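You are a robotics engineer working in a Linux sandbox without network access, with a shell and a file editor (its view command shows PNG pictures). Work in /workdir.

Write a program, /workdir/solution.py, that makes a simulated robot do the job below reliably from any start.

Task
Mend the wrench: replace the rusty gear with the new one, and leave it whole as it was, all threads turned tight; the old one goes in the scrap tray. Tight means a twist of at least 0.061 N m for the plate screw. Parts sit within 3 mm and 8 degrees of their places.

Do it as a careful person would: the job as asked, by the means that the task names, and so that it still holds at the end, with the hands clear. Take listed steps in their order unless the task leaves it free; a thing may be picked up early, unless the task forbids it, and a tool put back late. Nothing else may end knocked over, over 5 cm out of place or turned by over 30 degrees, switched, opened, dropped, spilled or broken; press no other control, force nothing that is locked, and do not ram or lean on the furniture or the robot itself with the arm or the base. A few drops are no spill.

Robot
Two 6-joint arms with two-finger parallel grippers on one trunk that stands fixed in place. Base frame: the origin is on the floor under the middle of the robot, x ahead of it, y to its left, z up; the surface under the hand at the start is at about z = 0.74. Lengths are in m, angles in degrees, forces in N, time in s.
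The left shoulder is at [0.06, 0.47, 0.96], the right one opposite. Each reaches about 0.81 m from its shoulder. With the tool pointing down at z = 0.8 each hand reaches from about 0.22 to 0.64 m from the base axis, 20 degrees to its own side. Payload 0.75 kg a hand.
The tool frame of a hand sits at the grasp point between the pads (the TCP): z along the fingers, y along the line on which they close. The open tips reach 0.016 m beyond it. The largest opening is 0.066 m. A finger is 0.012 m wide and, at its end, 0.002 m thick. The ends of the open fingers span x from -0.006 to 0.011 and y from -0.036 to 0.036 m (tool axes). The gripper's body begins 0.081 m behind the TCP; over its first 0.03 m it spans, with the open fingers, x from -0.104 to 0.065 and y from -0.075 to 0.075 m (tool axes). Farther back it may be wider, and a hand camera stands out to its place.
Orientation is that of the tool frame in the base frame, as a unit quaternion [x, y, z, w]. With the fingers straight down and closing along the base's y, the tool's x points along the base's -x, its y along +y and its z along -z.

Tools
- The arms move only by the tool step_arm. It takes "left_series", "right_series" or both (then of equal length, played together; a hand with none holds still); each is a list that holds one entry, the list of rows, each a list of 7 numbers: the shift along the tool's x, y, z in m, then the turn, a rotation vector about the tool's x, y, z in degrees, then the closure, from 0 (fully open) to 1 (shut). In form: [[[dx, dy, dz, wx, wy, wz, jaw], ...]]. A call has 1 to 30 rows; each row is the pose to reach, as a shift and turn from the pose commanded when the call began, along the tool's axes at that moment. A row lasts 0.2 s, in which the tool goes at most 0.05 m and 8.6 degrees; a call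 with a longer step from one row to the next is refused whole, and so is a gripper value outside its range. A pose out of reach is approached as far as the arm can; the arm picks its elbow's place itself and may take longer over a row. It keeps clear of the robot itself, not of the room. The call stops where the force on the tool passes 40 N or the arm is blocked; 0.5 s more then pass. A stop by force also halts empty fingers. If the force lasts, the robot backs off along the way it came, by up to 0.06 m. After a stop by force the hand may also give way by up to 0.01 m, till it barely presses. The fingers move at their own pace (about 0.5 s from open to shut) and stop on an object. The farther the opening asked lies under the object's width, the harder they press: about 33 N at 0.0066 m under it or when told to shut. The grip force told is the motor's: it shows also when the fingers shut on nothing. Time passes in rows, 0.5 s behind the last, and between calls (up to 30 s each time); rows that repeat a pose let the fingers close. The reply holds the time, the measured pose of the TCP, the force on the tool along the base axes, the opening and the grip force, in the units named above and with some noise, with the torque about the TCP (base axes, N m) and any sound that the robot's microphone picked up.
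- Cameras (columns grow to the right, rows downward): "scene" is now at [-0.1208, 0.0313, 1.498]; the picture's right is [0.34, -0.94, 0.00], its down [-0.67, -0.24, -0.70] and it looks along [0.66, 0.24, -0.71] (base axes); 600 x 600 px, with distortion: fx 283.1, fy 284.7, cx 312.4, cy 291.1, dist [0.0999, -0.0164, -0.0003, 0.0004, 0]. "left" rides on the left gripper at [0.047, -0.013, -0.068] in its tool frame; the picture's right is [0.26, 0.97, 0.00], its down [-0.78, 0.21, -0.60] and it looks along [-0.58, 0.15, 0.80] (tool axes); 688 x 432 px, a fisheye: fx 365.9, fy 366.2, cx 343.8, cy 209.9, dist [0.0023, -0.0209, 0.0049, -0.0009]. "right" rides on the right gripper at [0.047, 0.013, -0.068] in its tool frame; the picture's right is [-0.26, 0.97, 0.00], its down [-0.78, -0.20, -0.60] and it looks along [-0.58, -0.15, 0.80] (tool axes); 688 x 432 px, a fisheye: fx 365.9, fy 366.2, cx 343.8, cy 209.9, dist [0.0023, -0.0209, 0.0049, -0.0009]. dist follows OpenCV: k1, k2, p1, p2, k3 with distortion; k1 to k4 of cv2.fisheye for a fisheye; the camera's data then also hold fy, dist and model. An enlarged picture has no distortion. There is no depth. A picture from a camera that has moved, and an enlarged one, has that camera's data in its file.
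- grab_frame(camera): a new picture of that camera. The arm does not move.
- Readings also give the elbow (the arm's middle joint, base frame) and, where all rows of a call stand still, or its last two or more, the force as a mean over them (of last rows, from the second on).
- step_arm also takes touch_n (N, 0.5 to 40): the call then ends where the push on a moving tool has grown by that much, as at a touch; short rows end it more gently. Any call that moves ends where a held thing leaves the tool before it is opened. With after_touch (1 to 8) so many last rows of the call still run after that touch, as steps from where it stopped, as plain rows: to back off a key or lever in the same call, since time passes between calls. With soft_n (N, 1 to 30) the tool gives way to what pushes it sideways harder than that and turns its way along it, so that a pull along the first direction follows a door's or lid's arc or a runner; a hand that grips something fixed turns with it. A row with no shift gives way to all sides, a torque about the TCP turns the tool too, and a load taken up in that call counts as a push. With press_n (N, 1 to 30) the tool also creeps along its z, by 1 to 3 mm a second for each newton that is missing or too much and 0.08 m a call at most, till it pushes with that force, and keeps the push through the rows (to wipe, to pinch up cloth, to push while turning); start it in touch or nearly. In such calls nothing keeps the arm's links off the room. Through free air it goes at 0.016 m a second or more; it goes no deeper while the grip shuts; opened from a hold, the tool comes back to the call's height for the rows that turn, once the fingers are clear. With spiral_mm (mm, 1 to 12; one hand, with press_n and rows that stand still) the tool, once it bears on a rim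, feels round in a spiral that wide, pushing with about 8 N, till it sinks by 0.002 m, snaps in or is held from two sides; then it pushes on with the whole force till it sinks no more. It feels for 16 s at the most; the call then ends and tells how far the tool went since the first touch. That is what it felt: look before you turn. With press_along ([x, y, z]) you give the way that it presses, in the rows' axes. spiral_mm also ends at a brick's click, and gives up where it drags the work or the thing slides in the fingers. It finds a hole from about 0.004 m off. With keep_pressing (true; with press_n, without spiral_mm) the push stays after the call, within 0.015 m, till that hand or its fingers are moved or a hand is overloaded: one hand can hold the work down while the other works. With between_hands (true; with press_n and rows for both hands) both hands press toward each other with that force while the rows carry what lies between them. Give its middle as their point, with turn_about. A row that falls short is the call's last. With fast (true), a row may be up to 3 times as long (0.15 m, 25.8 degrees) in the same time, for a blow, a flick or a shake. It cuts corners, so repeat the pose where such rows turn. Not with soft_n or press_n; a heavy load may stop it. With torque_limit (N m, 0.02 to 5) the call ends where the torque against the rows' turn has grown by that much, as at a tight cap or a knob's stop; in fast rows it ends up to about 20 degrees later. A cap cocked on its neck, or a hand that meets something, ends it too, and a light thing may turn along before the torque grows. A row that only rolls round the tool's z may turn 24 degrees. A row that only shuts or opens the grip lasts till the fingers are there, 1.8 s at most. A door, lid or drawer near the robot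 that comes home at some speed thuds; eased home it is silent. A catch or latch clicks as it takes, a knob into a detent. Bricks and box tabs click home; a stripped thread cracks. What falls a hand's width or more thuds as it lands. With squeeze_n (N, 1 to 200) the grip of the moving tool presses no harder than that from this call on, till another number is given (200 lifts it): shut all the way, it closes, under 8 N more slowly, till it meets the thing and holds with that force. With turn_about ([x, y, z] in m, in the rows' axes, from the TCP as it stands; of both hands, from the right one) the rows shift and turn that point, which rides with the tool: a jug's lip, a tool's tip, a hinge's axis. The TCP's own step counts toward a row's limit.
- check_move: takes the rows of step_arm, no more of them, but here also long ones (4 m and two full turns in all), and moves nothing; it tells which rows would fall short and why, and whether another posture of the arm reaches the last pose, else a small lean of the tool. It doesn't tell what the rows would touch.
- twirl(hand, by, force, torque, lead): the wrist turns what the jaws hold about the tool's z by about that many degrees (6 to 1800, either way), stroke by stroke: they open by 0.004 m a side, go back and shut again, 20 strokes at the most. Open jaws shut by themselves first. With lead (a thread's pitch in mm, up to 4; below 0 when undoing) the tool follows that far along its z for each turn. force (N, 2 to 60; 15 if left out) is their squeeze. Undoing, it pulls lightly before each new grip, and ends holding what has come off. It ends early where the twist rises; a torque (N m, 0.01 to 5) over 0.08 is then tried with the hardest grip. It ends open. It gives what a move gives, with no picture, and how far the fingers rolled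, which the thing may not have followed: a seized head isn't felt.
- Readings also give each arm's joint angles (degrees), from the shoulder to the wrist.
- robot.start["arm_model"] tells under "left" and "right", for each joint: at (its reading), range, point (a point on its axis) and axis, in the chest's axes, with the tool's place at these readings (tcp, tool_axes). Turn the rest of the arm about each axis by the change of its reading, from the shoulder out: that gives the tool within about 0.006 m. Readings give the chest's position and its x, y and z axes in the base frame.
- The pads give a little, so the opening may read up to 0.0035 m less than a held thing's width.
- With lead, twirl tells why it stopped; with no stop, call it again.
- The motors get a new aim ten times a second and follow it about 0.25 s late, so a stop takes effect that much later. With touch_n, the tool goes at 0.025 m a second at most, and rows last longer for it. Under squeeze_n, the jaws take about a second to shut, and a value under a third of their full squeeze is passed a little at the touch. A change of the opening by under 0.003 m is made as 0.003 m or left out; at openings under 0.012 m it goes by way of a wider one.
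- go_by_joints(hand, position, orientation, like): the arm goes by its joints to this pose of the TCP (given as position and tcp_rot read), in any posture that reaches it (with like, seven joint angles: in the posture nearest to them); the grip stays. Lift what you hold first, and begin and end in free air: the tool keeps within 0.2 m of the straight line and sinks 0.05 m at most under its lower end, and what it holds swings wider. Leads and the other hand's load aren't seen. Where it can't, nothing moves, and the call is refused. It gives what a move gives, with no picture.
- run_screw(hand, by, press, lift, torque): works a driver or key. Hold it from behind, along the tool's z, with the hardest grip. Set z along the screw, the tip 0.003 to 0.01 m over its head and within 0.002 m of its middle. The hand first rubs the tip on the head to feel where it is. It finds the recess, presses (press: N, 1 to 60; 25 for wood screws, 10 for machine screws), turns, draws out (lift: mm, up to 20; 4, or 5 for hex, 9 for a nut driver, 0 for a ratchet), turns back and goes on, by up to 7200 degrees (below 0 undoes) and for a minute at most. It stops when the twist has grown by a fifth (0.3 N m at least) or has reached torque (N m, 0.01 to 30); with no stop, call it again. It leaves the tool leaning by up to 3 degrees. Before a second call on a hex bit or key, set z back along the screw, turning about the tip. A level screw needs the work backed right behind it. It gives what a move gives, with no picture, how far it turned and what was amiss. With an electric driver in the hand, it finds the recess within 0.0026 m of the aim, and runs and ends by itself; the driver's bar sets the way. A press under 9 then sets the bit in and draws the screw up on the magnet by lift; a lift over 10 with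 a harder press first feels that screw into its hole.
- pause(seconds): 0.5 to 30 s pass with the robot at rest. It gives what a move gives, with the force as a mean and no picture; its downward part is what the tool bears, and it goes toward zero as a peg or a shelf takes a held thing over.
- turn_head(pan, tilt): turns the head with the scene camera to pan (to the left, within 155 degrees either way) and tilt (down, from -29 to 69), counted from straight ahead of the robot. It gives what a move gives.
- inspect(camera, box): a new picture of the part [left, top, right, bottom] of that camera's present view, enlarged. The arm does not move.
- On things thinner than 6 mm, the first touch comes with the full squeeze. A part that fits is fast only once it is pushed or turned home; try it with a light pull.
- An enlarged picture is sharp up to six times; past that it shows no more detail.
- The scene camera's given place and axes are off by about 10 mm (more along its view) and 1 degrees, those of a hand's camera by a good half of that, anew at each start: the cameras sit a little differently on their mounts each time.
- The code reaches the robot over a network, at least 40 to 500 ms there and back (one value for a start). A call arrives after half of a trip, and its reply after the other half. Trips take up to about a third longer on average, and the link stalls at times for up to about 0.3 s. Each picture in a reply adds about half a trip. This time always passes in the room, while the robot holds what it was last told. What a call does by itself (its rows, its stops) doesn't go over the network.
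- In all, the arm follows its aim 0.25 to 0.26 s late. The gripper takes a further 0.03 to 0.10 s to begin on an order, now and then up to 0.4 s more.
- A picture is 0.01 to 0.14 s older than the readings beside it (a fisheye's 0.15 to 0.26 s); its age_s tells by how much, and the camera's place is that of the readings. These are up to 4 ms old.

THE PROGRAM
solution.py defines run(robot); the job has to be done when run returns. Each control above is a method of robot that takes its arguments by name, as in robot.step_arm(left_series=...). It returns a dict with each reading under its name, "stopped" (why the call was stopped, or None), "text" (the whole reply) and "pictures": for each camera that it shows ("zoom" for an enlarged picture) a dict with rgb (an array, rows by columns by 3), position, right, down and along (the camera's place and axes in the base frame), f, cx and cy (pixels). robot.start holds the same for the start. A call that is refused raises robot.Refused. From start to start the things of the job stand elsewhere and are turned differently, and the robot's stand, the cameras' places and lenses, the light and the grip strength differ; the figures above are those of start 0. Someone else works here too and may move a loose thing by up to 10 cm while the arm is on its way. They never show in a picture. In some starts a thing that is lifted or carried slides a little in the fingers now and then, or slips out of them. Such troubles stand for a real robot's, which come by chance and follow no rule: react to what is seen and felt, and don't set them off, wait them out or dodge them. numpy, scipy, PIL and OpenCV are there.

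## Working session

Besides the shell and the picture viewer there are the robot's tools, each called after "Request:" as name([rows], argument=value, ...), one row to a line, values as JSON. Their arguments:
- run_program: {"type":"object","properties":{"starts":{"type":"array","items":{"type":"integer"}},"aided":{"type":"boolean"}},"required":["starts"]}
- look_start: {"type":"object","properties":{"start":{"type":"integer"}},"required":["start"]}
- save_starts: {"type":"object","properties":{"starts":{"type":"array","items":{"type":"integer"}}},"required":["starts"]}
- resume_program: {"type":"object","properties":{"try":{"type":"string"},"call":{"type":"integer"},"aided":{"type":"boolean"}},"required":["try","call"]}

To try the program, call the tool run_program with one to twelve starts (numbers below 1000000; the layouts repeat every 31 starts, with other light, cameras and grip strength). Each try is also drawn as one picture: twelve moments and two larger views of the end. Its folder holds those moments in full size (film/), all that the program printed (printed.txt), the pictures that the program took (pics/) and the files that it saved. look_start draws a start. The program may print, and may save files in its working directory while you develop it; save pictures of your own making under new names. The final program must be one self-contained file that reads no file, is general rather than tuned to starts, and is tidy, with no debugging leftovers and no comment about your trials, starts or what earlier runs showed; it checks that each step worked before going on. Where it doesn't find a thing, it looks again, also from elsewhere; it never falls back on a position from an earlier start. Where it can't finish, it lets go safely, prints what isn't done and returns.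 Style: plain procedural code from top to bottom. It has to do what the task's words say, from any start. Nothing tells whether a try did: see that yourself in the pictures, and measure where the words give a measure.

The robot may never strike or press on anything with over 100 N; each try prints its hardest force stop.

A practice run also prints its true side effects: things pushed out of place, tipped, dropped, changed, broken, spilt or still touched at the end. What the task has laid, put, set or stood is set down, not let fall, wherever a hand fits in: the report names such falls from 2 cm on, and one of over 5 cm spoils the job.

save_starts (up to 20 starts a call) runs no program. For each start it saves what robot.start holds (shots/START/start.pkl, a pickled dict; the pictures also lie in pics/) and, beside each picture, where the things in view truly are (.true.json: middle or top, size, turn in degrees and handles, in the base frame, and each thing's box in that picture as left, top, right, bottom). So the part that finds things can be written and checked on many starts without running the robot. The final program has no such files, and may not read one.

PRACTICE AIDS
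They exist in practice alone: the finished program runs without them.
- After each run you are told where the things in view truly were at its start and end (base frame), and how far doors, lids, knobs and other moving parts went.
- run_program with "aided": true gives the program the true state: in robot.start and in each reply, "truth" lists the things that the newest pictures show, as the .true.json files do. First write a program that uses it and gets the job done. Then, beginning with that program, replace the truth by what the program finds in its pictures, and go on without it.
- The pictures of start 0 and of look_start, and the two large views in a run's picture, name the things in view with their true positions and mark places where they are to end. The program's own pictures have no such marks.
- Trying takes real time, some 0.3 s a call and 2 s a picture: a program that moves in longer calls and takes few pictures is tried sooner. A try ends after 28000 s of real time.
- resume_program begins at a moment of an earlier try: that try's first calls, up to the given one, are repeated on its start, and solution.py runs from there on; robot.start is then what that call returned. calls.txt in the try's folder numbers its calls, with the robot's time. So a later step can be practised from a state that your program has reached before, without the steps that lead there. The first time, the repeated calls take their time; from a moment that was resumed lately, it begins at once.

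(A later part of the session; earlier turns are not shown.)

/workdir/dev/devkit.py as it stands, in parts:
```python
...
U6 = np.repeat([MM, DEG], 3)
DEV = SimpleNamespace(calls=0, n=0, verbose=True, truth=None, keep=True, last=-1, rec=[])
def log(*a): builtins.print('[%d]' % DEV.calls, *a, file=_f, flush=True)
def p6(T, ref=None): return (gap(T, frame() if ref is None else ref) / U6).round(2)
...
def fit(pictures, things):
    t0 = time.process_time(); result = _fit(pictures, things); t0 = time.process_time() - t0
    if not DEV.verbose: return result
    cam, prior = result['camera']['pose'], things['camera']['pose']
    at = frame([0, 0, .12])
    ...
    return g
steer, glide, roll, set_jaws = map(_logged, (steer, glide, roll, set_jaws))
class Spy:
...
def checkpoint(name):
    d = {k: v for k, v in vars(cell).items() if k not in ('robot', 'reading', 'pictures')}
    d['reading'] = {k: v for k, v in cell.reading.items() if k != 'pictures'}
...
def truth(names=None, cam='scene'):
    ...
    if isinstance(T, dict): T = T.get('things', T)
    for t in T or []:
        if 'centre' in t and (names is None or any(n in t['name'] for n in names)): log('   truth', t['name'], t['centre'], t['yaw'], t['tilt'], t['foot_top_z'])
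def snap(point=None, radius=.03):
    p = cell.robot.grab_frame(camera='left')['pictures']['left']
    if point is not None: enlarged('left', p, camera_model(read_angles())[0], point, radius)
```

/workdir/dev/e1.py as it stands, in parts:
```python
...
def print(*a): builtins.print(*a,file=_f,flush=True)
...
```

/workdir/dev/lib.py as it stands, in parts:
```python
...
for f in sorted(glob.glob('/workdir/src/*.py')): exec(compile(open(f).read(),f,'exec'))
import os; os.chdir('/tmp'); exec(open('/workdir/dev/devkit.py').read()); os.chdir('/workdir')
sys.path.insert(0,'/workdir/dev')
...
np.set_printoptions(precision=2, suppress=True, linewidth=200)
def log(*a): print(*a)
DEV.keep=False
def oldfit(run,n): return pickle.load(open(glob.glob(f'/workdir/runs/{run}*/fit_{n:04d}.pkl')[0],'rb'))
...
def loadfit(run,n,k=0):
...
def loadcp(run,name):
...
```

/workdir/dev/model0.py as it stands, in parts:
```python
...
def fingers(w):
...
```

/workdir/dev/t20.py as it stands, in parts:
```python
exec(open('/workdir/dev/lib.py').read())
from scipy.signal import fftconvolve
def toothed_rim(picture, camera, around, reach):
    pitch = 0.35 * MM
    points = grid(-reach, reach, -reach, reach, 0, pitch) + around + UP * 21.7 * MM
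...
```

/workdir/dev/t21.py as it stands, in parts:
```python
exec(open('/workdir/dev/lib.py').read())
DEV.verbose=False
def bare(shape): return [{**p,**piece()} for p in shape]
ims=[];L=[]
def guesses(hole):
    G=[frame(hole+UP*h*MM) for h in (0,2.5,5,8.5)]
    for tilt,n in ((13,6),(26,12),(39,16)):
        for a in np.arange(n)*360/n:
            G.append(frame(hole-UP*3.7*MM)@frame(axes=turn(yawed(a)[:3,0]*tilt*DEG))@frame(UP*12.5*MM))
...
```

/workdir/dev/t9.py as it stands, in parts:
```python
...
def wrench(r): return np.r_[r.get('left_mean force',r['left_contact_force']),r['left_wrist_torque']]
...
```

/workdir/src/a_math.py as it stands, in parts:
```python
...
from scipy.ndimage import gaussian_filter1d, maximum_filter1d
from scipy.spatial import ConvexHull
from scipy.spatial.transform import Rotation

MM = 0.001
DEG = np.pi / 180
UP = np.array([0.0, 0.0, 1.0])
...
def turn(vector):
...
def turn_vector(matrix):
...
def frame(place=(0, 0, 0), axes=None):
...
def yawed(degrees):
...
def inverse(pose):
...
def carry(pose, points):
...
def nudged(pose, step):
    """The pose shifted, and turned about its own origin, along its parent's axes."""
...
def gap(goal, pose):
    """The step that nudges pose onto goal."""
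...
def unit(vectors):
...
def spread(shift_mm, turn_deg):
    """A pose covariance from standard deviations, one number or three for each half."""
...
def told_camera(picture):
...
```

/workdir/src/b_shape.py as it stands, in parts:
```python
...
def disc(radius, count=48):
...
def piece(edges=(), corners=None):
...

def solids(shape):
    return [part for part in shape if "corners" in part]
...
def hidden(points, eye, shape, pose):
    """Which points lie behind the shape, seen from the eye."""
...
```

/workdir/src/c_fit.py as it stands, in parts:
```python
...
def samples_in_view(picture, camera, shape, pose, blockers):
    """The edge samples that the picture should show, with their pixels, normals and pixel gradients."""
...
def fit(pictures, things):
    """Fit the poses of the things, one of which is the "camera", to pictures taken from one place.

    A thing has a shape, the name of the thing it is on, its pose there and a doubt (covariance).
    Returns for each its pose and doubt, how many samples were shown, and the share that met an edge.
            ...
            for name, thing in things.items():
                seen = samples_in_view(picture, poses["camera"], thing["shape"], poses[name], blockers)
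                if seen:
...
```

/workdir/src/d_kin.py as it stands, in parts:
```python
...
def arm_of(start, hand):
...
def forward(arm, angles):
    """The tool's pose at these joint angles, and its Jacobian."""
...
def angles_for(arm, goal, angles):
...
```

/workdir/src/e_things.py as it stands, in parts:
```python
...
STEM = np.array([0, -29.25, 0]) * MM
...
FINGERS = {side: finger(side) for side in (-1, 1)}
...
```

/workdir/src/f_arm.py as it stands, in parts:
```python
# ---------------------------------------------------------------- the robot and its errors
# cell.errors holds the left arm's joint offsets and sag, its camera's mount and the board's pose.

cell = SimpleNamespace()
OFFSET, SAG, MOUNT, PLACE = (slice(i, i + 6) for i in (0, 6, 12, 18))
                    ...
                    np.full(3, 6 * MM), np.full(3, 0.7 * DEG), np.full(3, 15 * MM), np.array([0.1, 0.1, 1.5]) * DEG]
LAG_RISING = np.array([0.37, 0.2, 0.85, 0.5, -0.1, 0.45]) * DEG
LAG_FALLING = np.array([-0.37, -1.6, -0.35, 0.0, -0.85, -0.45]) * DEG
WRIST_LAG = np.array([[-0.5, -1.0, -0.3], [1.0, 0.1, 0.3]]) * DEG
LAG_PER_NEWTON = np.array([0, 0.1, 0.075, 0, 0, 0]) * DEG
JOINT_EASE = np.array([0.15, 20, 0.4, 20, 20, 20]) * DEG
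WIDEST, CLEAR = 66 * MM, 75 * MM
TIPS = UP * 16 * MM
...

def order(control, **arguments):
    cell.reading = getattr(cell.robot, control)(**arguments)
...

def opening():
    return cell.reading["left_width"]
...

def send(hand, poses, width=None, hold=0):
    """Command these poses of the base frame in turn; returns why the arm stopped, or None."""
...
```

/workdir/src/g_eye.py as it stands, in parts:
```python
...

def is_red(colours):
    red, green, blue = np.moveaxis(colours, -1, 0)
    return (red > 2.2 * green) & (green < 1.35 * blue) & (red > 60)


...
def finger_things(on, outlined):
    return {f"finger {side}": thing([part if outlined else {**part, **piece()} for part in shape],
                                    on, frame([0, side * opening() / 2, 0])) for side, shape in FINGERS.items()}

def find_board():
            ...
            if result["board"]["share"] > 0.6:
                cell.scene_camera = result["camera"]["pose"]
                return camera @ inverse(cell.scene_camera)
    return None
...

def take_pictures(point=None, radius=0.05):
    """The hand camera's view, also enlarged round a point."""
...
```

View /workdir/pics/m.png

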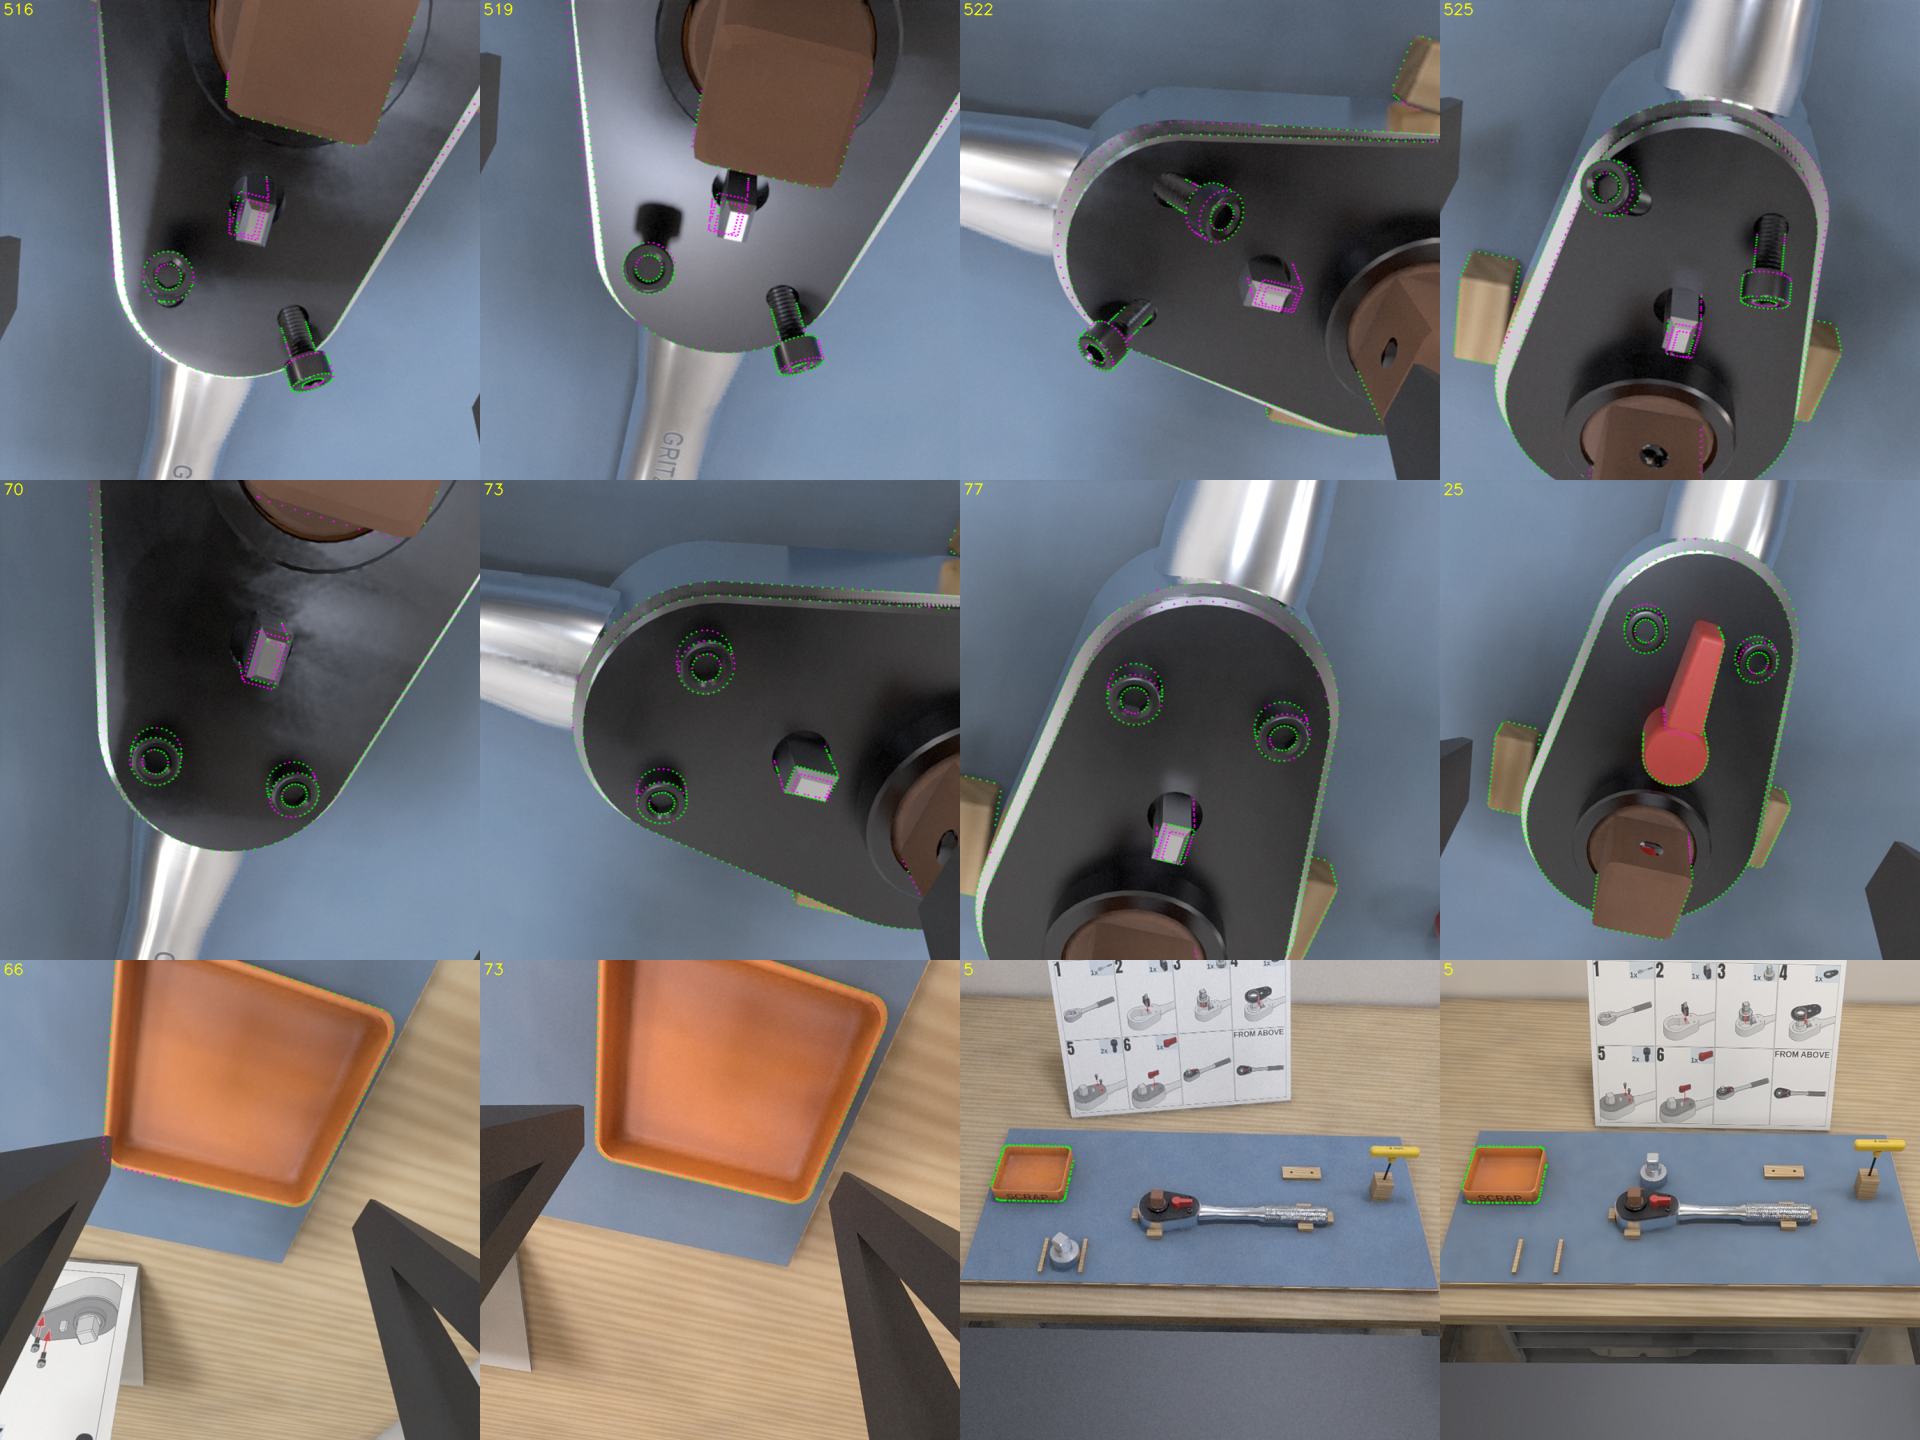

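```bash
cd /workdir; cp -r src src_v2; python3 - <<'E'
s=open('src/c_fit.py').read()
s=s.replace('''                seen = samples_in_view(picture, poses["camera"], thing["shape"], poses[name], blockers)''',
'''                seen = samples_in_view(picture, picture.get("eye", poses["camera"]), thing["shape"], poses[name], blockers)''')
s=s.replace('''    """Fit the poses of the things, one of which is the "camera", to pictures taken from one place.

''','''    """Fit the poses of the things to pictures taken by the thing named "camera", or from their own "eye".

''')
open('src/c_fit.py','w').write(s)

s=open('src/b_shape.py').read()
s=s.replace('''def solids(shape):''','''def bare(shape):
    """The shape without edges: it only hides what is behind it."""
    return [{**part, **piece()} for part in shape]


def solids(shape):''')
open('src/b_shape.py','w').write(s)

s=open('src/f_arm.py').read()
s=s.replace('''LAG_RISING = np.array([0.37, 0.2, 0.85, 0.5, -0.1, 0.45]) * DEG
LAG_FALLING = np.array([-0.37, -1.6, -0.35, 0.0, -0.85, -0.45]) * DEG
WRIST_LAG = np.array([[-0.5, -1.0, -0.3], [1.0, 0.1, 0.3]]) * DEG
''','''SLACK = np.array([0, -0.7, 0.25, 0.25, -0.47, 0]) * DEG
FRICTION = np.array([0.37, 0.88, 0.6, 0.25, 0.37, 0.45]) * DEG
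''')
s=s.replace("WIDEST, CLEAR = 66 * MM, 75 * MM","WIDEST, CLEAR = 66 * MM, 70 * MM")
s=s.replace('''# cell.errors holds the left arm's joint offsets and sag, its camera's mount and the board's pose.
''','''# cell.errors holds the left arm's joint offsets and sag, its camera's mount and the board's pose.
# A joint only moves once its command leads it by cell.slack, give or take its FRICTION.
''')
s=s.replace('''def order(control''','''class Dropped(Exception):
    """The held thing has left the fingers."""


def order(control''')
s=s.replace('''def opening():''','''def read_lag():
    angles = read_angles()
    return angles_for(cell.arms["left"], cell.command["left"], angles) - angles


def opening():''')
a=s.index('def send(hand')
s=s[:a]+'''def play(hand, rows, end, **options):
    """Play the rows, which lead to the end pose; returns why the arm stopped, or None."""
    rows = [[*map(float, row), cell.jaw[hand]] for row in rows]
    stopped = order("step_arm", **{hand + "_series": [rows]}, **options)["stopped"]
    cell.command[hand] = read_pose(hand) if stopped else end
    if stopped and hand == "left":
        cell.slack = np.zeros(6)
    if held() and opening() < cell.grip - 4 * MM:
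        raise Dropped
    return stopped


def send(hand, poses, width=None, hold=0):
    """Command these poses of the base frame in turn; returns why the arm stopped, or None."""
    if width is not None:
        cell.jaw[hand] = 1 - width / WIDEST
    path, last = [], cell.command[hand]
    for pose in poses + poses[-1:] * hold:
        step = gap(pose, last)
        count = int(max(np.linalg.norm(step[:3]) / 0.045, np.linalg.norm(step[3:]) / (8.3 * DEG))) + 1
        path += [nudged(last, step * (i + 1) / count) for i in range(count)]
        last = pose
    for part in (path[first:first + 20] for first in range(0, len(path), 20)):
        steps = [inverse(cell.command[hand]) @ pose for pose in part]
        if play(hand, [np.r_[step[:3, 3], turn_vector(step) / DEG] for step in steps], part[-1]):
            break
    return cell.reading["stopped"]


def set_jaws(width):
    send("left", [cell.command["left"]], width)


def relax():
    """Ease the command to where no joint is about to slip."""
    send("left", [forward(cell.arms["left"], read_angles() + cell.slack)[0]])


def roll(degrees, width, **options):
    """Set the jaws, then roll the left wrist; a positive roll tightens a screw."""
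    cell.jaw["left"] = 1 - width / WIDEST
    turns = np.r_[np.linspace(0, degrees, int(abs(degrees) / 23.9) + 2), degrees]
    return play("left", [[0, 0, 0, 0, 0, t] for t in turns], cell.command["left"] @ yawed(degrees), **options)


def roll_for(goal):
    """The wrist's roll at this pose of the tool in the board's frame."""
    arm, goal = cell.arms["left"], board_pose() @ goal
    out = goal[:3, 3] - arm["point"][0]
    return np.angle(-(goal[0, 0] + 1j * goal[1, 0]) / (out[0] + 1j * out[1])) - cell.errors[OFFSET][5]


def push():
    """The upward force that the left hand reads, the joints' friction included."""
    return cell.reading.get("left_mean force", cell.reading["left_contact_force"])[2]


def note_slack(moved):
    """Learn the slack of the joints that have just moved freely, by these angles."""
    if not cell.reading["stopped"] and -11 < push() < 4.5:
        cell.slack += 0.5 * (np.abs(moved) > 0.25 * DEG) * (read_lag() - np.sign(moved) * FRICTION - cell.slack)


def glide(goal, width=None):
    """Move the left tool straight to a pose in the board's frame, allowing for the joints' friction."""
    angles, lag = read_angles(), read_lag()
    start = tool_pose(angles)
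    step = gap(goal, start)
    yaw = turn_vector(goal @ inverse(start))[2]
    yaw += 2 * np.pi * np.round((roll_for(goal) - angles[5] - yaw) / (2 * np.pi))
    step[3:] = turn_vector(yawed(-yaw / DEG) @ goal @ inverse(start))
    count = int(max(np.linalg.norm(step[:3]) / 0.025, abs(yaw) / (7.5 * DEG), np.linalg.norm(step[3:]) / (5 * DEG))) + 1
    poses = []
    for part in np.r_[np.arange(1, count), count - 0.25, count] / count:
        pose = nudged(nudged(start, step * part), np.r_[0, 0, 0, 0, 0, yaw * part])
        before, angles = angles, angles_at(pose, angles)
        share = np.clip(np.abs(angles - before) / (0.3 * DEG), 0, 1)
        lag += share * (cell.slack + np.sign(angles - before) * FRICTION - lag)
        poses.append(forward(cell.arms["left"], angles + lag)[0])
    send("left", poses, width, hold=1)
    note_slack(angles - before)


def travel(goal, width=None):
    """Go to the goal, passing over all that stands on the board."""
    load = [carry(inverse(tool_pose()) @ place_of(n), corners_of(n)) for n in cell.places if bottom_of(n) == "hand"]
    start = tool_pose()
    lacking = [CLEAR - carry(pose, np.vstack([TIPS, *load]))[:, 2].min() for pose in (start, goal)]
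    if lacking[0] > 4 * MM:
        glide(leaned(raised(start, lacking[0])))
    if lacking[1] > 4 * MM:
        glide(leaned(raised(goal, lacking[1])), width)
    glide(leaned(goal), width)
    if np.linalg.norm(miss(leaned(goal))[:3]) > 12 * MM:
        glide(leaned(goal))


def miss(goal):
    """The step from the tool to the goal, taken at the working point."""
    return gap(goal @ frame(working_point()), tool_pose() @ frame(working_point()))


def steer(goal, rise, force=0.0):
    """One small step: the tool rises (or sinks) by so much, presses down harder by force, and makes for the goal's axis.

    The wrist does most of the sideways work and the shoulder the height, since the big joints stick.
    """
    arm, angles, lag = cell.arms["left"], read_angles(), read_lag()
    step = miss(goal)
    step[2] = rise
    tool, jacobian = forward(arm, true_angles(angles))
    jacobian = np.kron(np.eye(2), board_pose()[:3, :3].T) @ moved_over(tool[:3, :3] @ working_point()) @ jacobian
    weighted = jacobian.T @ np.linalg.inv(spread(0.1, 0.5))
    change = np.linalg.solve(weighted @ jacobian + np.diag(JOINT_EASE ** -2.0), weighted @ step)
    lag[3:] = cell.slack[3:] = np.clip(0.7 * cell.slack[3:] + 0.3 * lag[3:], -1.2 * DEG, 1.2 * DEG)
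    if rise:
        brink = cell.slack[1] - np.sign(rise) * (FRICTION[1] - 0.25 * DEG)
        lag[1] = min(lag[1], brink) if rise > 0 else max(lag[1], brink)
    send("left", [forward(arm, angles + change + lag + force * LAG_PER_NEWTON)[0]], hold=2)
    note_slack((read_angles() - angles) * (np.arange(6) < 3))


def centre(goal, within=0.5 * MM):
    """Bring the working point onto the goal's axis."""
    for _ in range(4):
        if np.linalg.norm(miss(goal)[:2]) > within:
            steer(goal, 0)


def lower(goal, force=5.5, pace=3 * MM):
    """Sink along the goal's axis; returns whether the tool got there before it met something."""
    for _ in range(40):
        left = -miss(goal)[2]
        if left < 0.5 * MM:
            return True
        steer(goal, -np.clip(left / 2, min(left, pace), 4 * pace))
        if push() > force:
            break
    return False


def lift(goal, pace=8 * MM, force=20):
    """Rise along the goal's axis; returns whether the tool got there without pulling hard."""
    for _ in range(20):
        if miss(goal)[2] < 0:
            return True
        steer(goal, min(pace, miss(goal)[2] + 2 * MM))
        if push() < -force:
            break
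    return False
'''
open('src/f_arm.py','w').write(s)

s=open('src/a_math.py').read()
s=s.replace('''from scipy.spatial import ConvexHull
''','''from scipy.signal import fftconvolve
from scipy.spatial import ConvexHull, KDTree
''')
open('src/a_math.py','w').write(s)

s=open('src/g_eye.py').read()
s=s.replace('''def is_red(colours):
    red, green, blue = np.moveaxis(colours, -1, 0)
    return (red > 2.2 * green) & (green < 1.35 * blue) & (red > 60)
''','''def has_tint(name, colours):
    """Where the colours are those of this thing."""
    red, green, blue = np.moveaxis(colours, -1, 0)
    light = colours.mean(-1) / np.median(np.r_[colours[is_mat(colours)].ravel(), 80])
    warm = np.log(red / blue)
    return {"lever": (red > 2 * green) & (green < 1.35 * blue),
            "tray": (red > 1.6 * green) & (green > 1.35 * blue) & (light > 0.7),
            "plate": (light < 0.5) & (np.abs(warm) < 0.4),
            "new gear": (light > 1.2) & (np.abs(warm) < 0.3),
            "rusty gear": (red > 1.35 * green) & (green > 1.1 * blue) & (light < 0.9)}[name]
''')
s=s.replace('''    return {f"finger {side}": thing([part if outlined else {**part, **piece()} for part in shape],
                                    on, frame([0, side * opening() / 2, 0])) for side, shape in FINGERS.items()}''',
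'''    return {f"finger {side}": thing(shape if outlined else bare(shape), on, frame([0, side * opening() / 2, 0]))
            for side, shape in FINGERS.items()}''')
s=s.replace('''                cell.scene_camera = result["camera"]["pose"]
                return camera @ inverse(cell.scene_camera)''','''                cell.overview = {**close, "eye": result["camera"]["pose"]}
                return camera @ inverse(cell.overview["eye"])''')
a=s.index('def take_pictures')
s=s[:a]+'''def take_pictures(point, radius):
    """The hand camera's view, and the same enlarged round a point."""
    cell.pictures = [cell.robot.grab_frame(camera="left")["pictures"]["left"]]
    if point is not None:
        cell.pictures.append(enlarged("left", cell.pictures[0], camera_model(read_angles())[0], point, radius))


def look(point=None, radius=0.05, doubts=None):
    """Look, and correct the arm's errors and the things' places. Returns the names of the things recognised.

    doubts tells for some things how far off their places may be.
    """
    doubts = {"body": flat(0.7, 0.25), **(doubts or {})}
    cell.trim = np.zeros(3)
    take_pictures(point, radius)
    camera, slopes = camera_model(read_angles())
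    result = fit(cell.pictures, {"camera": thing([], None, camera, slopes @ cell.error_doubt @ slopes.T + spread(0.5, 0.15)),
                                 "hand": thing([], "camera", inverse(mount_pose())),
                                 **finger_things("hand", False), **known_things(doubts)})
    camera = result["camera"]["pose"]
    cell.views = [{**picture, "eye": camera} for picture in cell.pictures]
    seen = [name for name in cell.places if name in result and result[name]["share"] > 0.55]
    if "board" in seen and result["board"]["shown"] > 100:
        calibrate(read_angles(), result["camera"])
    if point is not None:
        cell.trim = carry(camera @ inverse(camera_model(read_angles())[0]), point) - point
    for name in set(doubts) & {"body", *seen}:
        cell.places[name] = (cell.places[name][0], result[name]["pose"])
    return seen


def identify(name, on, guesses, doubt, views=None):
    """Fit a thing, from each guess of its pose, to the last enlarged view or the given ones. Keeps a good best fit."""
    things = {**known_things({}), "hand": thing([], None, tool_pose()), **({} if views else finger_things("hand", False))}
    things = {n: {**t, "shape": bare(t["shape"])} for n, t in things.items() if name not in (n, t["on"])}
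    things["camera"] = thing([], None, frame())
    results = [fit(views or cell.views[-1:], {**things, name: thing(SHAPES[name], on, guess, doubt)})[name] for guess in guesses]
    best = max(results, key=lambda result: result["shown"] * (result["share"] - 0.4), default=None)
    found = best is not None and best["share"] > 0.6
    if found:
        cell.places[name] = (on, best["pose"])
    return found


def patches(name, view):
    """Rough poses for a thing, from the patches of its tint in a view, largest first."""
    corners = corners_of(name)
    points = grid(-0.2, 0.25, -0.25, 0.36, min(corners[:, 2].max(), 25 * MM), 1.5 * MM)
    colours = from_above(view, view["eye"], points)
    mask = has_tint(name, colours) & (colours.max(-1) > 4)
    for other, pose in [(BODY, place_of("body")), *((t["shape"], tool_pose() @ t["pose"]) for t in finger_things(None, False).values())]:
        mask[mask] = ~hidden(points[mask], view["eye"][:3, 3], other, pose)
    area = np.prod(np.ptp(corners, axis=0)[:2]) / (1.5 * MM) ** 2
    poses = []
    for blob in blobs(cv2.morphologyEx(mask.astype(np.uint8), cv2.MORPH_OPEN, np.ones((3, 3))), area / 8):
        middle, sides, angle = cv2.minAreaRect(points[blob][:, :2].astype(np.float32))
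        if blob.sum() < 2 * area:
            poses.append(frame([*middle, 0]) @ yawed(angle + 90 * (sides[0] > sides[1])))
    return poses


def gear_guesses(place):
    """The poses at which a gear near this place would have its teeth where the last view shows them."""
    points = grid(-0.05, 0.05, -0.05, 0.05, 21.7 * MM, 0.35 * MM) + place
    ring = grid(-66, 67, -66, 67, 0, 1) @ [0.35 * MM, 0.35j * MM, 0]
    teeth = np.exp(-0.5 * ((np.abs(ring) - 21.1 * MM) / (0.5 * MM)) ** 2 - 48j * np.angle(ring))
    response = fftconvolve(np.log(from_above(cell.views[-1], cell.views[-1]["eye"], points).mean(2)), teeth, "same")
    best = np.unravel_index(np.abs(response).argmax(), response.shape)
    return [frame(points[best] - UP * 21.7 * MM) @ yawed(7.5 * i - np.angle(response[best]) / 48 / DEG) for i in range(12)]


def recognise(name, place):
    """Make out a loose thing in the last views, near this place."""
    if name.endswith("gear"):
        return identify(name, None, gear_guesses(place), flat(0.4, 0.5))
    corners = corners_of(name)
    middle = (corners.min(0) + corners.max(0)) / 2 * [1, 1, 0]
    guesses = [pose @ yawed(half_turn) @ frame(-middle) for pose in patches(name, cell.views[0]) for half_turn in (0, 180)
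               if np.linalg.norm(pose[:2, 3] - place[:2]) < 45 * MM]
    return identify(name, None, guesses, flat(3, 6))


def ball_contrasts(name):
    """How plainly each face of a gear's square drive shows the detent ball; NaN for the faces turned away."""
    view, face = cell.views[-1], grid(-3.5, 3.6, 41.8, 48.9, -9.5, 0.25)[..., [0, 2, 1]] * MM
    contrasts = np.full(4, np.nan)
    for i in range(4):
        pose = place_of(name) @ yawed(90 * i)
        if unit(carry(inverse(pose), view["eye"][:3, 3]) - face[14, 14])[1] < -0.18:
            shade = np.log(from_above(view, view["eye"], carry(pose, face)))
            contrasts[i] = np.abs(shade - cv2.GaussianBlur(shade, (0, 0), 6)).mean()
    return contrasts
'''
open('src/g_eye.py','w').write(s)
E
cat > src/h_job.py <<'E'


# ---------------------------------------------------------------- finding and moving things

# For each thing: where the tool holds it, how wide the jaws open for that, and its width there.
GRIPS = {"lever": (upright([0, 0, 18.5 * MM], 90) @ frame([-2 * MM, 0, 0]), 24 * MM, 12.8 * MM),
         "plate": (upright([0, 0, 22 * MM], -90) @ frame([-3 * MM, 0, 0]), 46 * MM, 34.2 * MM),
         "rusty gear": (upright([0, 0, 54 * MM], -90) @ frame([-3 * MM, 0, 0]), 32 * MM, 18.6 * MM),
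         "new gear": (upright([0, 0, 54 * MM], -90) @ frame([-3 * MM, 0, 0]), 32 * MM, 18.6 * MM)}
# How high over its seat a part first meets the wrench.
ENTRIES = {"lever": 10 * MM, "plate": 27 * MM, "new gear": 22 * MM}
SPOTS = [frame([x * MM, y * MM, 0]) @ yawed(-90) for x, y in ((0, 100), (-75, 0), (-75, -70), (-20, 170), (-75, 60), (40, 120))]
PLATE_SPOTS = [frame([-80 * MM, 148 * MM, 8 * MM]), *(frame([-87 * MM, y * MM, 0]) @ yawed(-90) for y in (60, -60, 0, 225))]


def wake(robot):
    cell.robot, cell.reading = robot, robot.start
    cell.arms = {hand: arm_of(robot.start, hand) for hand in ("left", "right")}
    cell.command = {hand: read_pose(hand) for hand in cell.arms}
    cell.jaw = {hand: 0.0 for hand in cell.arms}
    cell.mount = inverse(read_pose()) @ told_camera(robot.start["pictures"]["left"])
    cell.errors, cell.error_doubt, cell.sightings = 0 * ERROR_SIZES, np.diag(ERROR_SIZES ** 2), []
    cell.slack, cell.trim = SLACK.copy(), np.zeros(3)
    cell.places = {"board": (None, frame()), "body": (None, frame())}
    cell.places.update({name: (on, frame(place)) for name, (on, place) in SEATS.items() if name != "new gear"})


def stand_back(hand):
    send(hand, [upright([0.27, 0.42 if hand == "left" else -0.42, 1.0], 0)])


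def survey():
    """Find the board, and learn from several views of it where the left hand truly is."""
    stand_back("right")
    stand_back("left")
    for pan, tilt in ((0, 52), (20, 45), (-20, 45)):
        order("turn_head", pan=pan, tilt=tilt)
        board = find_board()
        if board is not None:
            break
    else:
        raise Unfinished("the work board was not found")
    cell.board = frame(board[:3, 3], turn(UP * turn_vector(board)[2]))
    for name in ("new gear", "tray"):
        cell.places.update({name: (None, pose) for pose in patches(name, cell.overview)[:1]})
    glide(upright([0, 0.09, 0.16], -90), 50 * MM)
    look_at_fingers()
    set_jaws(WIDEST)
    look()
    for place, yaw in (([-0.02, 0.09, 0.14], -170), ([0, 0.01, 0.11], -90), ([-0.02, 0, 0.11], 0), ([0, -0.03, 0.095], 90)):
        glide(leaned(upright(place, yaw)))
        look([0, -0.015, 0.02], 0.07)


def view_from(yaw, place, radius=0.05, doubts=None):
    """Look at a place from one side, with the fingers out of the way."""
    travel(upright([*place[:2], 0.05 + radius], yaw) @ frame([0.015, 0, 0]), WIDEST)
    return look([*place[:2], 0.025], radius, doubts)


def likely_places(name):
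    """Where a thing was last, then where the cameras show its tint."""
    if name in cell.places:
        yield place_of(name)[:3, 3]
        yield from (pose[:3, 3] for pose in patches(name, cell.views[0])[:2])
    travel(upright([-0.05, 0.15, 0.2], 0))
    stand_back("left")
    if find_board() is not None:
        yield from (pose[:3, 3] for pose in patches(name, cell.overview)[:3])
    for place in ([-0.03, 0.18], [-0.03, -0.05], [0.06, 0.08]):
        view_from(0, place, 0.15)
        yield from (pose[:3, 3] for pose in patches(name, cell.views[0])[:2])


def find(name):
    for place in likely_places(name):
        for yaw in (0, -90):
            view_from(yaw, place, 0.09 if name == "tray" else 0.055)
            if recognise(name, place):
                return
    raise Unfinished(f"the {name} was not found")


def find_ball(name):
    """Turn a gear's frame so that the detent ball of its drive faces along -y."""
    pose = place_of(name)
    contrasts = np.full(4, np.nan)
    for side in (45, 225, 135, 315):
        yaw = np.arctan2(pose[1, 0], pose[0, 0]) / DEG + side
        if abs(roll_for(upright(pose[:3, 3], yaw))) < 170 * DEG and not (contrasts > 0.08).any():
            if name in view_from(yaw, pose[:3, 3], 0.045, {name: flat(1, 1)}):
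                contrasts = np.fmax(contrasts, ball_contrasts(name))
    cell.places[name] = (None, place_of(name) @ yawed(90 * np.argmax(np.nan_to_num(contrasts, nan=0.05))))


def grip_of(name):
    """A pose of the tool that holds the thing, within the wrist's roll both here and at the thing's seat."""
    grips = [yawed(yaw) @ GRIPS[name][0] for yaw in ((0, 90, 180, 270) if name.endswith("gear") else (0, 180))]
    grip = place_of(name) @ next(grip for grip in grips if abs(roll_for(place_of(name) @ grip)) < 165 * DEG)
    return leaned(grip, grip[:3, 1])


def look_at_load():
    """Find how the held thing lies in the fingers."""
    name = held()
    lever = moved_over(cell.places[name][1][:3, 3] - TIPS)
    doubts = {n: flat(0.6, 0) for n in SCREWS if name == "plate"}
    for doubt in (spread([1, 0.2, 1], [0.4, 2, 1]), spread([4, 0.3, 4], [0.6, 8, 2])):
        if name in look(carry(place_of(name), corners_of(name).mean(0)), 0.05, {name: lever @ doubt @ lever.T, **doubts}):
            return True
    return False


def take(name):
    """Grip a thing and lift it off what it is on."""
    _, width, size = GRIPS[name]
    for _ in range(4):
        loose = cell.places[name][0] is None
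        if loose:
            find(name)
            if name == "new gear":
                find_ball(name)
        hover = corners_of(name)[:, 2].max() - GRIPS[name][0][2, 3] + 28 * MM
        travel(raised(grip_of(name), hover), width)
        point = carry(place_of(name), corners_of(name).mean(0))
        if name not in look(point, 0.05, {name: flat(1, 2)}) and loose:
            continue
        goal = grip_of(name)
        centre(goal, 1.5 * MM)
        if lower(goal):
            centre(goal, MM)
            set_jaws(0)
            if abs(opening() - size) < 2 * MM:
                cell.grip = opening()
                attach(name, "hand")
                if draw_off(name, loose):
                    return
                attach(name, SEATS[name][0])
        set_jaws(width)
        lift(raised(goal, hover))
    raise Unfinished(f"the {name} could not be taken")


def draw_off(name, loose):
    """Raise what the fingers have gripped; the lever needs a pull."""
    start = tool_pose()
    for _ in range(12 if name == "lever" and not loose else 0):
        if miss(start)[2] > -4 * MM and push() > -32:
            steer(start, 0, force=-4)
    if lift(raised(start, 5 * MM if loose else ENTRIES.get(name, 22 * MM))):
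        return True
    lower(start)
    return False


def release(name, on, pose):
    """Let the held thing go, which now lies on the other at this pose, and rise clear of it."""
    cell.places[name] = (on, pose)
    relax()
    set_jaws(GRIPS[name][1])
    lift(raised(tool_pose(), 8 * MM))


def set_down(name, pose):
    """Stand the held thing at this pose; returns whether it met the top at the right height."""
    travel(raised(pose, 35 * MM) @ inverse(cell.places[name][1]))
    look_at_load()
    goal = pose @ inverse(cell.places[name][1])
    lower(raised(goal, 4 * MM))
    centre(goal, MM)
    lower(raised(goal, -3 * MM), force=4.5, pace=2 * MM)
    if miss(goal)[2] < -3 * MM:
        return False
    release(name, None, pose)
    return True


def outline_of(name, pose):
    points = np.vstack([corners_of(name), *(part["edges"][:, :3] for part in SHAPES[name])])
    return carry(pose, np.vstack([points, points.mean(0)]))[:, :2]


def park(name):
    """Put the held thing aside, where it has room."""
    others = KDTree(np.vstack([outline_of(n, pose) for n, (on, pose) in cell.places.items() if on is None and n != "board"]))
    spots = PLATE_SPOTS if name == "plate" else SPOTS
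    for spot in sorted(spots, key=lambda spot: -min(others.query(outline_of(name, spot))[0].min(), 28 * MM))[:3]:
        if set_down(name, spot):
            return
    raise Unfinished(f"no free place was found for the {name}")


def scrap(name):
    """Stand the held thing in the tray."""
    for _ in range(3):
        floor = place_of("tray")[:3, 3] + UP * 4 * MM
        pose = frame(floor) @ yawed(90)
        travel(raised(pose, 50 * MM) @ inverse(cell.places[name][1]))
        if "tray" not in look(floor, 0.12, {"tray": flat(3, 4)}):
            park(name)
            find("tray")
            take(name)
        elif set_down(name, frame(place_of("tray")[:3, 3] + UP * 4 * MM) @ yawed(90)):
            return
    raise Unfinished(f"the {name} is not in the tray")


def seat(name):
    """Feed the held part into its place in the wrench, feeling round for the way in."""
    def goal(height, aside=(0, 0)):
        return leaned(seat_of(name) @ frame([*aside, height]) @ inverse(cell.places[name][1]))

    entry = ENTRIES[name]
    travel(goal(entry + 14 * MM))
    for aside in np.vstack([[0, 0], [0, 0], disc(0.8 * MM, 6), disc(1.5 * MM, 6)]):
        look_at_load()
        lower(goal(entry + 3 * MM, aside))
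        centre(goal(0, aside), 0.4 * MM)
        for height in (entry - 4 * MM, 10 * MM, 0) if name == "plate" else (entry - 4 * MM, 0):
            lower(goal(height - MM, aside), force=4.5, pace=2 * MM)
            centre(goal(0, aside), 0.6 * MM)
        if name == "lever" and miss(goal(0))[2] > -6 * MM:
            for _ in range(10):
                if "snap" not in cell.reading["text"] and push() < 24:
                    steer(goal(0, aside), 0, force=3)
        if miss(goal(0))[2] > -1.8 * MM:
            release(name, SEATS[name][0], frame(SEATS[name][1]))
            return
        lift(goal(entry + 4 * MM))
    raise Unfinished(f"the {name} would not go into its place")


def move(name, put):
    """Take a thing and put it somewhere; if it slips out of the fingers, find it and begin again."""
    for _ in range(5):
        try:
            take(name)
            put(name)
            return
        except Dropped:
            cell.places[held()] = (None, frame(place_of(held())[:3, 3] * [1, 1, 0]))
    raise Unfinished(f"the {name} keeps slipping out of the fingers")


# ---------------------------------------------------------------- the screws

SCREW_OPENING = 16 * MM


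def inspect_screws():
    """Find, from two sides, how the screws and the pawl's stem stand."""
    views = []
    for yaw in (0, 90):
        travel(upright([0, -0.045, 0.088], yaw) @ frame([0.015, 0, 0]), WIDEST)
        look([0, -0.042, 0.036], 0.035, {"plate": flat(0.5, 0.7)})
        views.append(cell.views[-1])
    identify("pawl", "body", [frame(STEM) @ yawed(yaw) for yaw in (-10, 0, 10)], flat(0.7, 4), views)
    for name in SCREWS:
        hole = SEATS[name][1]
        guesses = [frame(hole + UP * height * MM) for height in (0, 2.5, 5, 8.5)]
        guesses += [frame(hole - UP * 3.7 * MM, turn([*axis, 0])) @ frame(UP * 12.5 * MM)
                    for lean, count in ((13, 6), (26, 10), (39, 14)) for axis in disc(lean * DEG, count)]
        identify(name, "plate", guesses, spread(0.8, 4), views)


def height_of(name):
    """How far a screw's head stands over the plate."""
    return (cell.places[name][1][:3, 3] - SEATS[name][1])[2]


def screw_grip(name, wrist, height=50.3 * MM):
    """The pose of the tool that holds a screw's head with the wrist rolled to this angle."""
    place = np.r_[carry(place_of("body"), SEATS[name][1])[:2], height]
    return leaned(upright(place, wrist - roll_for(upright(place, 0)) / DEG) @ frame([-1.5 * MM, 0, 0]))


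def reach_screw(name, wrist):
    goal = screw_grip(name, wrist)
    if np.linalg.norm(miss(goal)[:2]) > 0.05:
        travel(raised(goal, 0.03))
    lift(raised(tool_pose(), miss(goal)[2] + 14 * MM))
    glide(leaned(raised(goal, 20 * MM)), SCREW_OPENING)
    centre(goal, 1.5 * MM)
    lower(raised(goal, 0.5 * MM), pace=2.5 * MM)


def stroke(name, degrees, **options):
    """Take a new grip on a screw's head and turn it; returns why the hand stopped, or None."""
    roll(read_angles()[5] / DEG - degrees / 2, SCREW_OPENING)
    goal = screw_grip(name, degrees / 2)
    for attempt in range(5):
        step = miss(goal)
        if np.linalg.norm(step[:2]) < 0.9 * MM and abs(step[2]) < 0.8 * MM:
            break
        steer(goal, np.clip(step[2], -2 * MM, 2 * MM) * (abs(step[2]) > 0.8 * MM))
    if attempt:
        relax()
    return roll(degrees, 0, **options)


def on_head():
    return 5 * MM < opening() < 9 * MM


def undo_screws():
    """Turn both screws out of their threads; they stay standing in the plate."""
    for _ in range(3):
        fast = [name for name in SCREWS if height_of(name) < 4 * MM]
        if not fast:
            return
        for name in fast:
            reach_screw(name, -160)
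            for _ in range(int((6.3 * MM - height_of(name)) / (0.62 * MM))):
                stroke(name, -320)
            set_jaws(SCREW_OPENING)
        inspect_screws()
    raise Unfinished("the plate's screws did not come loose")


def stand_up(name):
    """Pinch a screw that leans on the rim of its hole upright, so that it drops in."""
    lean = place_of(name)[:2, 3] - seat_of(name)[:2, 3]
    wrist = (roll_for(upright(seat_of(name)[:3, 3], np.arctan2(lean[1], lean[0]) / DEG + 90)) / DEG + 90) % 180 - 90
    goal = screw_grip(name, wrist, 55 * MM)
    travel(raised(goal, 16 * MM), 2 * np.linalg.norm(lean) + 17 * MM)
    centre(goal, MM)
    lower(goal, pace=2.5 * MM)
    centre(goal)
    relax()
    set_jaws(0)
    set_jaws(SCREW_OPENING)


def drive_home(name):
    """Run a screw down till it bears, then tighten it; returns whether it resists the twist asked for."""
    reach_screw(name, 160)
    stops = 0
    for _ in range(16):
        stops = stops + 1 if stroke(name, 320, torque_limit=0.04) else 0
        if stops == 2:
            break
    for _ in range(3):
        stroke(name, 100)
        stroke(name, 100)
        tight = bool(stroke(name, 100, torque_limit=0.061))
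        if tight:
            break
    set_jaws(SCREW_OPENING)
    return tight


def tighten_screws():
    for _ in range(6):
        inspect_screws()
        perched = [name for name in SCREWS if height_of(name) > 6.3 * MM or place_of(name)[2, 2] < np.cos(15 * DEG)]
        if not perched:
            break
        stand_up(perched[0])
    tight = {name: drive_home(name) for name in SCREWS}
    inspect_screws()
    return tight
E
cat > dev/x20.py <<'E'
def step(tag): log('=====',tag,'t',cell.reading['t'],'slack',cell.slack/DEG); truth(); checkpoint(tag)
def run(robot):
    wake(Spy(robot))
    try:
        survey(); log('errors',cell.errors[:12]/DEG, {n:p6(cell.places[n][1]) for n in ('new gear','tray') if n in cell.places}); step('survey')
        move('lever',park); step('lever')
        undo_screws(); step('undone')
        move('plate',park); step('plate')
        find('tray'); move('rusty gear',scrap); step('rusty')
        move('new gear',seat); step('gear')
        move('plate',seat); step('covered')
        log(tighten_screws()); step('tight')
        move('lever',seat); step('done')
        travel(upright([-.03,0,.12],0),WIDEST); look([0,-.02,.03],.06); stand_back('left')
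    except Exception as e:
        import traceback; log(traceback.format_exc()); truth(); snap()
    pickle.dump(DEV.rec, open('rec.pkl', 'wb'))
E
python3 - <<'E'
s=open('/workdir/dev/devkit.py').read()
s=s.replace("    if not DEV.verbose: return result\n","    if not DEV.verbose or DEV.quiet: return result\n").replace("DEV = SimpleNamespace(calls=0,","DEV = SimpleNamespace(quiet=False, calls=0,")
s=s.replace("steer, glide, roll, set_jaws = map(_logged, (steer, glide, roll, set_jaws))","""steer, glide, roll, set_jaws, relax = map(_logged, (steer, glide, roll, set_jaws, relax))
_identify = identify
def identify(name, on, guesses, doubt, views=None):
    DEV.quiet = True; t0 = time.process_time(); R = []
    global fit
    f0 = fit
    def f(p, t):
        r = f0(p, t); R.append(r[name]); return r
    fit = f
    try: ok = _identify(name, on, guesses, doubt, views)
    finally: fit = f0; DEV.quiet = False
    sc = np.array([r['shown'] * (r['share'] - .4) for r in R]); o = np.argsort(-sc)[:4]
    log('identify', name, ok, len(R), 'guesses %.1fs' % (time.process_time() - t0), o, sc[o].round(), *([p6(R[o[0]]['pose']), '%d%%/%d' % (100 * R[o[0]]['share'], R[o[0]]['shown'])] if R else []))
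    return ok
def _traced(f):
    def g(*a, **k):
        log('>>', f.__name__, *[x if isinstance(x, (str, int, float)) else getattr(x, '__name__', '') for x in a], k or ''); r = f(*a, **k)
        if r is not None: log('<<', f.__name__, [p6(x)[[0, 1, 5]] for x in r] if f.__name__ == 'patches' else r)
        return r
    return g
for _n in 'take find find_ball set_down seat park scrap draw_off release stroke stand_up drive_home inspect_screws ball_contrasts patches reach_screw'.split():
    if _n in globals(): globals()[_n] = _traced(globals()[_n])""")
s=s.replace("('robot', 'reading', 'pictures')}","('robot', 'reading', 'pictures', 'views', 'overview')}")
s=s.replace("""    for t in T or []:
        if 'centre' in t and (names is None or any(n in t['name'] for n in names)): log('   truth', t['name'], t['centre'], t['yaw'], t['tilt'], t['foot_top_z'])""",
"""    for t in T or []:
        if t['name'] == 'blue work board': DEV.x0 = t['centre'][0] - .035
    log('   truth', '; '.join('%s (%.0f %.0f %.0f) y%.0f t%.0f' % (t['name'].replace('ratchet cover ', '').replace('red reversing ', ''), (t['centre'][0] - getattr(DEV, 'x0', 0)) / MM, (t['centre'][1] - .088) / MM, (t['foot_top_z'][0] - .752) / MM, (t['yaw'] + 270) % 360 - 180, t['tilt'])
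        for t in T or [] if 'centre' in t and not any(n in t['name'] for n in ('board', 'leaflet', 'hex')) and (names is None or any(n in t['name'] for n in names))))""")
open('/workdir/dev/devkit.py','w').write(s)
s=open('/workdir/dev/lib.py').read()
s=s.replace("def log(*a): print(*a)","def log(*a): print(*a)\nDEV.verbose=False")
open('/workdir/dev/lib.py','w').write(s)
E
cat > dev/t22.py <<'E'
exec(open('/workdir/dev/lib.py').read())
for run in ('021_start0','021_start6'):
    loadcp(run,'lever')
    for n in (5,9,12,15,53,56,63,66,70,73):
        try: d=loadfit(run,n)
        except Exception: continue
        view={**d['pictures'][0],'eye':d['result']['camera']['pose']}
        print(run,n)
        t=time.time()
        for name in ('lever','plate','tray','new gear','rusty gear'):
            print('   ',name,[tuple(p6(x)[[0,1,5]].round()) for x in patches.__closure__[0].cell_contents(name,view)])
    print(time.time()-t)
E
python3 dev/t22.py | sed 's/np.float64//g; s/\.0)/)/g' | grep -v '\[\]'
```

```text
021_start0 5
    plate [((-196), (6), (180))]
    tray [((73), (214), (180))]
    new gear [((-76), (133), (105)), ((170), (-166), (180)), ((-174), (-234), (0)), ((170), (12), (180))]
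    rusty gear [((34), (190), (35))]
021_start0 9
    plate [((221), (-28), (34))]
    new gear [((-86), (126), (88))]
    rusty gear [((105), (165), (111))]
021_start0 12
    plate [((-174), (14), (0))]
    new gear [((-145), (-228), (153)), ((-76), (123), (98))]
021_start0 15
    plate [((-175), (-12), (0))]
    new gear [((-144), (-41), (124)), ((240), (-134), (51))]
021_start0 53
    lever [((-92), (-1), (90))]
    plate [((-23), (-81), (24))]
    tray [((55), (233), (142)), ((102), (164), (128))]
    new gear [((-69), (181), (146)), ((140), (-48), (180)), ((-95), (127), (180)), ((-72), (121), (140))]
    rusty gear [((78), (146), (90)), ((111), (174), (128)), ((70), (250), (141)), ((47), (6), (90)), ((18), (169), (152))]
021_start0 56
    lever [((-92), (5), (90))]
    tray [((73), (213), (179))]
    new gear [((-77), (133), (112)), ((140), (72), (180))]
    rusty gear [((15), (210), (180))]
021_start0 63
    plate [((-178), (17), (180)), ((-184), (154), (0))]
    tray [((62), (195), (176))]
    new gear [((-80), (140), (17)), ((-184), (173), (53)), ((-155), (152), (90))]
    rusty gear [((53), (166), (90)), ((100), (230), (169))]
021_start0 66
    tray [((72), (214), (180))]
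    new gear [((224), (156), (0))]
021_start0 70
    plate [((-165), (-49), (180))]
    new gear [((229), (-76), (180)), ((-150), (-70), (90)), ((239), (-187), (59)), ((-166), (-98), (180))]
021_start0 73
    tray [((44), (210), (165))]
    rusty gear [((32), (165), (179)), ((53), (235), (90))]
0.10137581825256348
021_start6 5
    plate [((-20), (-144), (180))]
    tray [((73), (214), (180))]
    new gear [((72), (-24), (7)), ((107), (-20), (90)), ((239), (-48), (90))]
    rusty gear [((34), (189), (35))]
021_start6 9
    new gear [((216), (59), (171)), ((-172), (113), (85)), ((76), (-17), (111)), ((88), (-50), (180))]
021_start6 12
    plate [((-176), (18), (180))]
    new gear [((-157), (-214), (148)), ((78), (-32), (39)), ((-192), (-106), (132))]
021_start6 15
    plate [((-175), (-8), (180))]
    new gear [((218), (-134), (48)), ((-149), (-228), (176)), ((72), (-15), (122)), ((-176), (-126), (135)), ((186), (-235), (180))]
021_start6 63
    lever [((-10), (95), (90))]
    plate [((48), (-1), (7))]
    tray [((92), (186), (145))]
    new gear [((83), (-24), (90)), ((220), (-223), (45)), ((237), (-50), (90))]
    rusty gear [((65), (147), (90)), ((107), (214), (11))]
021_start6 66
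    lever [((-0), (95), (76))]
    plate [((-134), (-37), (113)), ((162), (-170), (180)), ((-61), (22), (120)), ((34), (21), (22))]
    new gear [((81), (-32), (133))]
021_start6 70
    lever [((-8), (94), (90))]
    plate [((-120), (-12), (90)), ((-89), (75), (51))]
    tray [((100), (191), (139))]
    new gear [((219), (-13), (180)), ((78), (-24), (180))]
    rusty gear [((75), (144), (91)), ((104), (233), (178)), ((38), (-3), (180))]
021_start6 73
    tray [((80), (220), (180))]
0.08788871765136719
```

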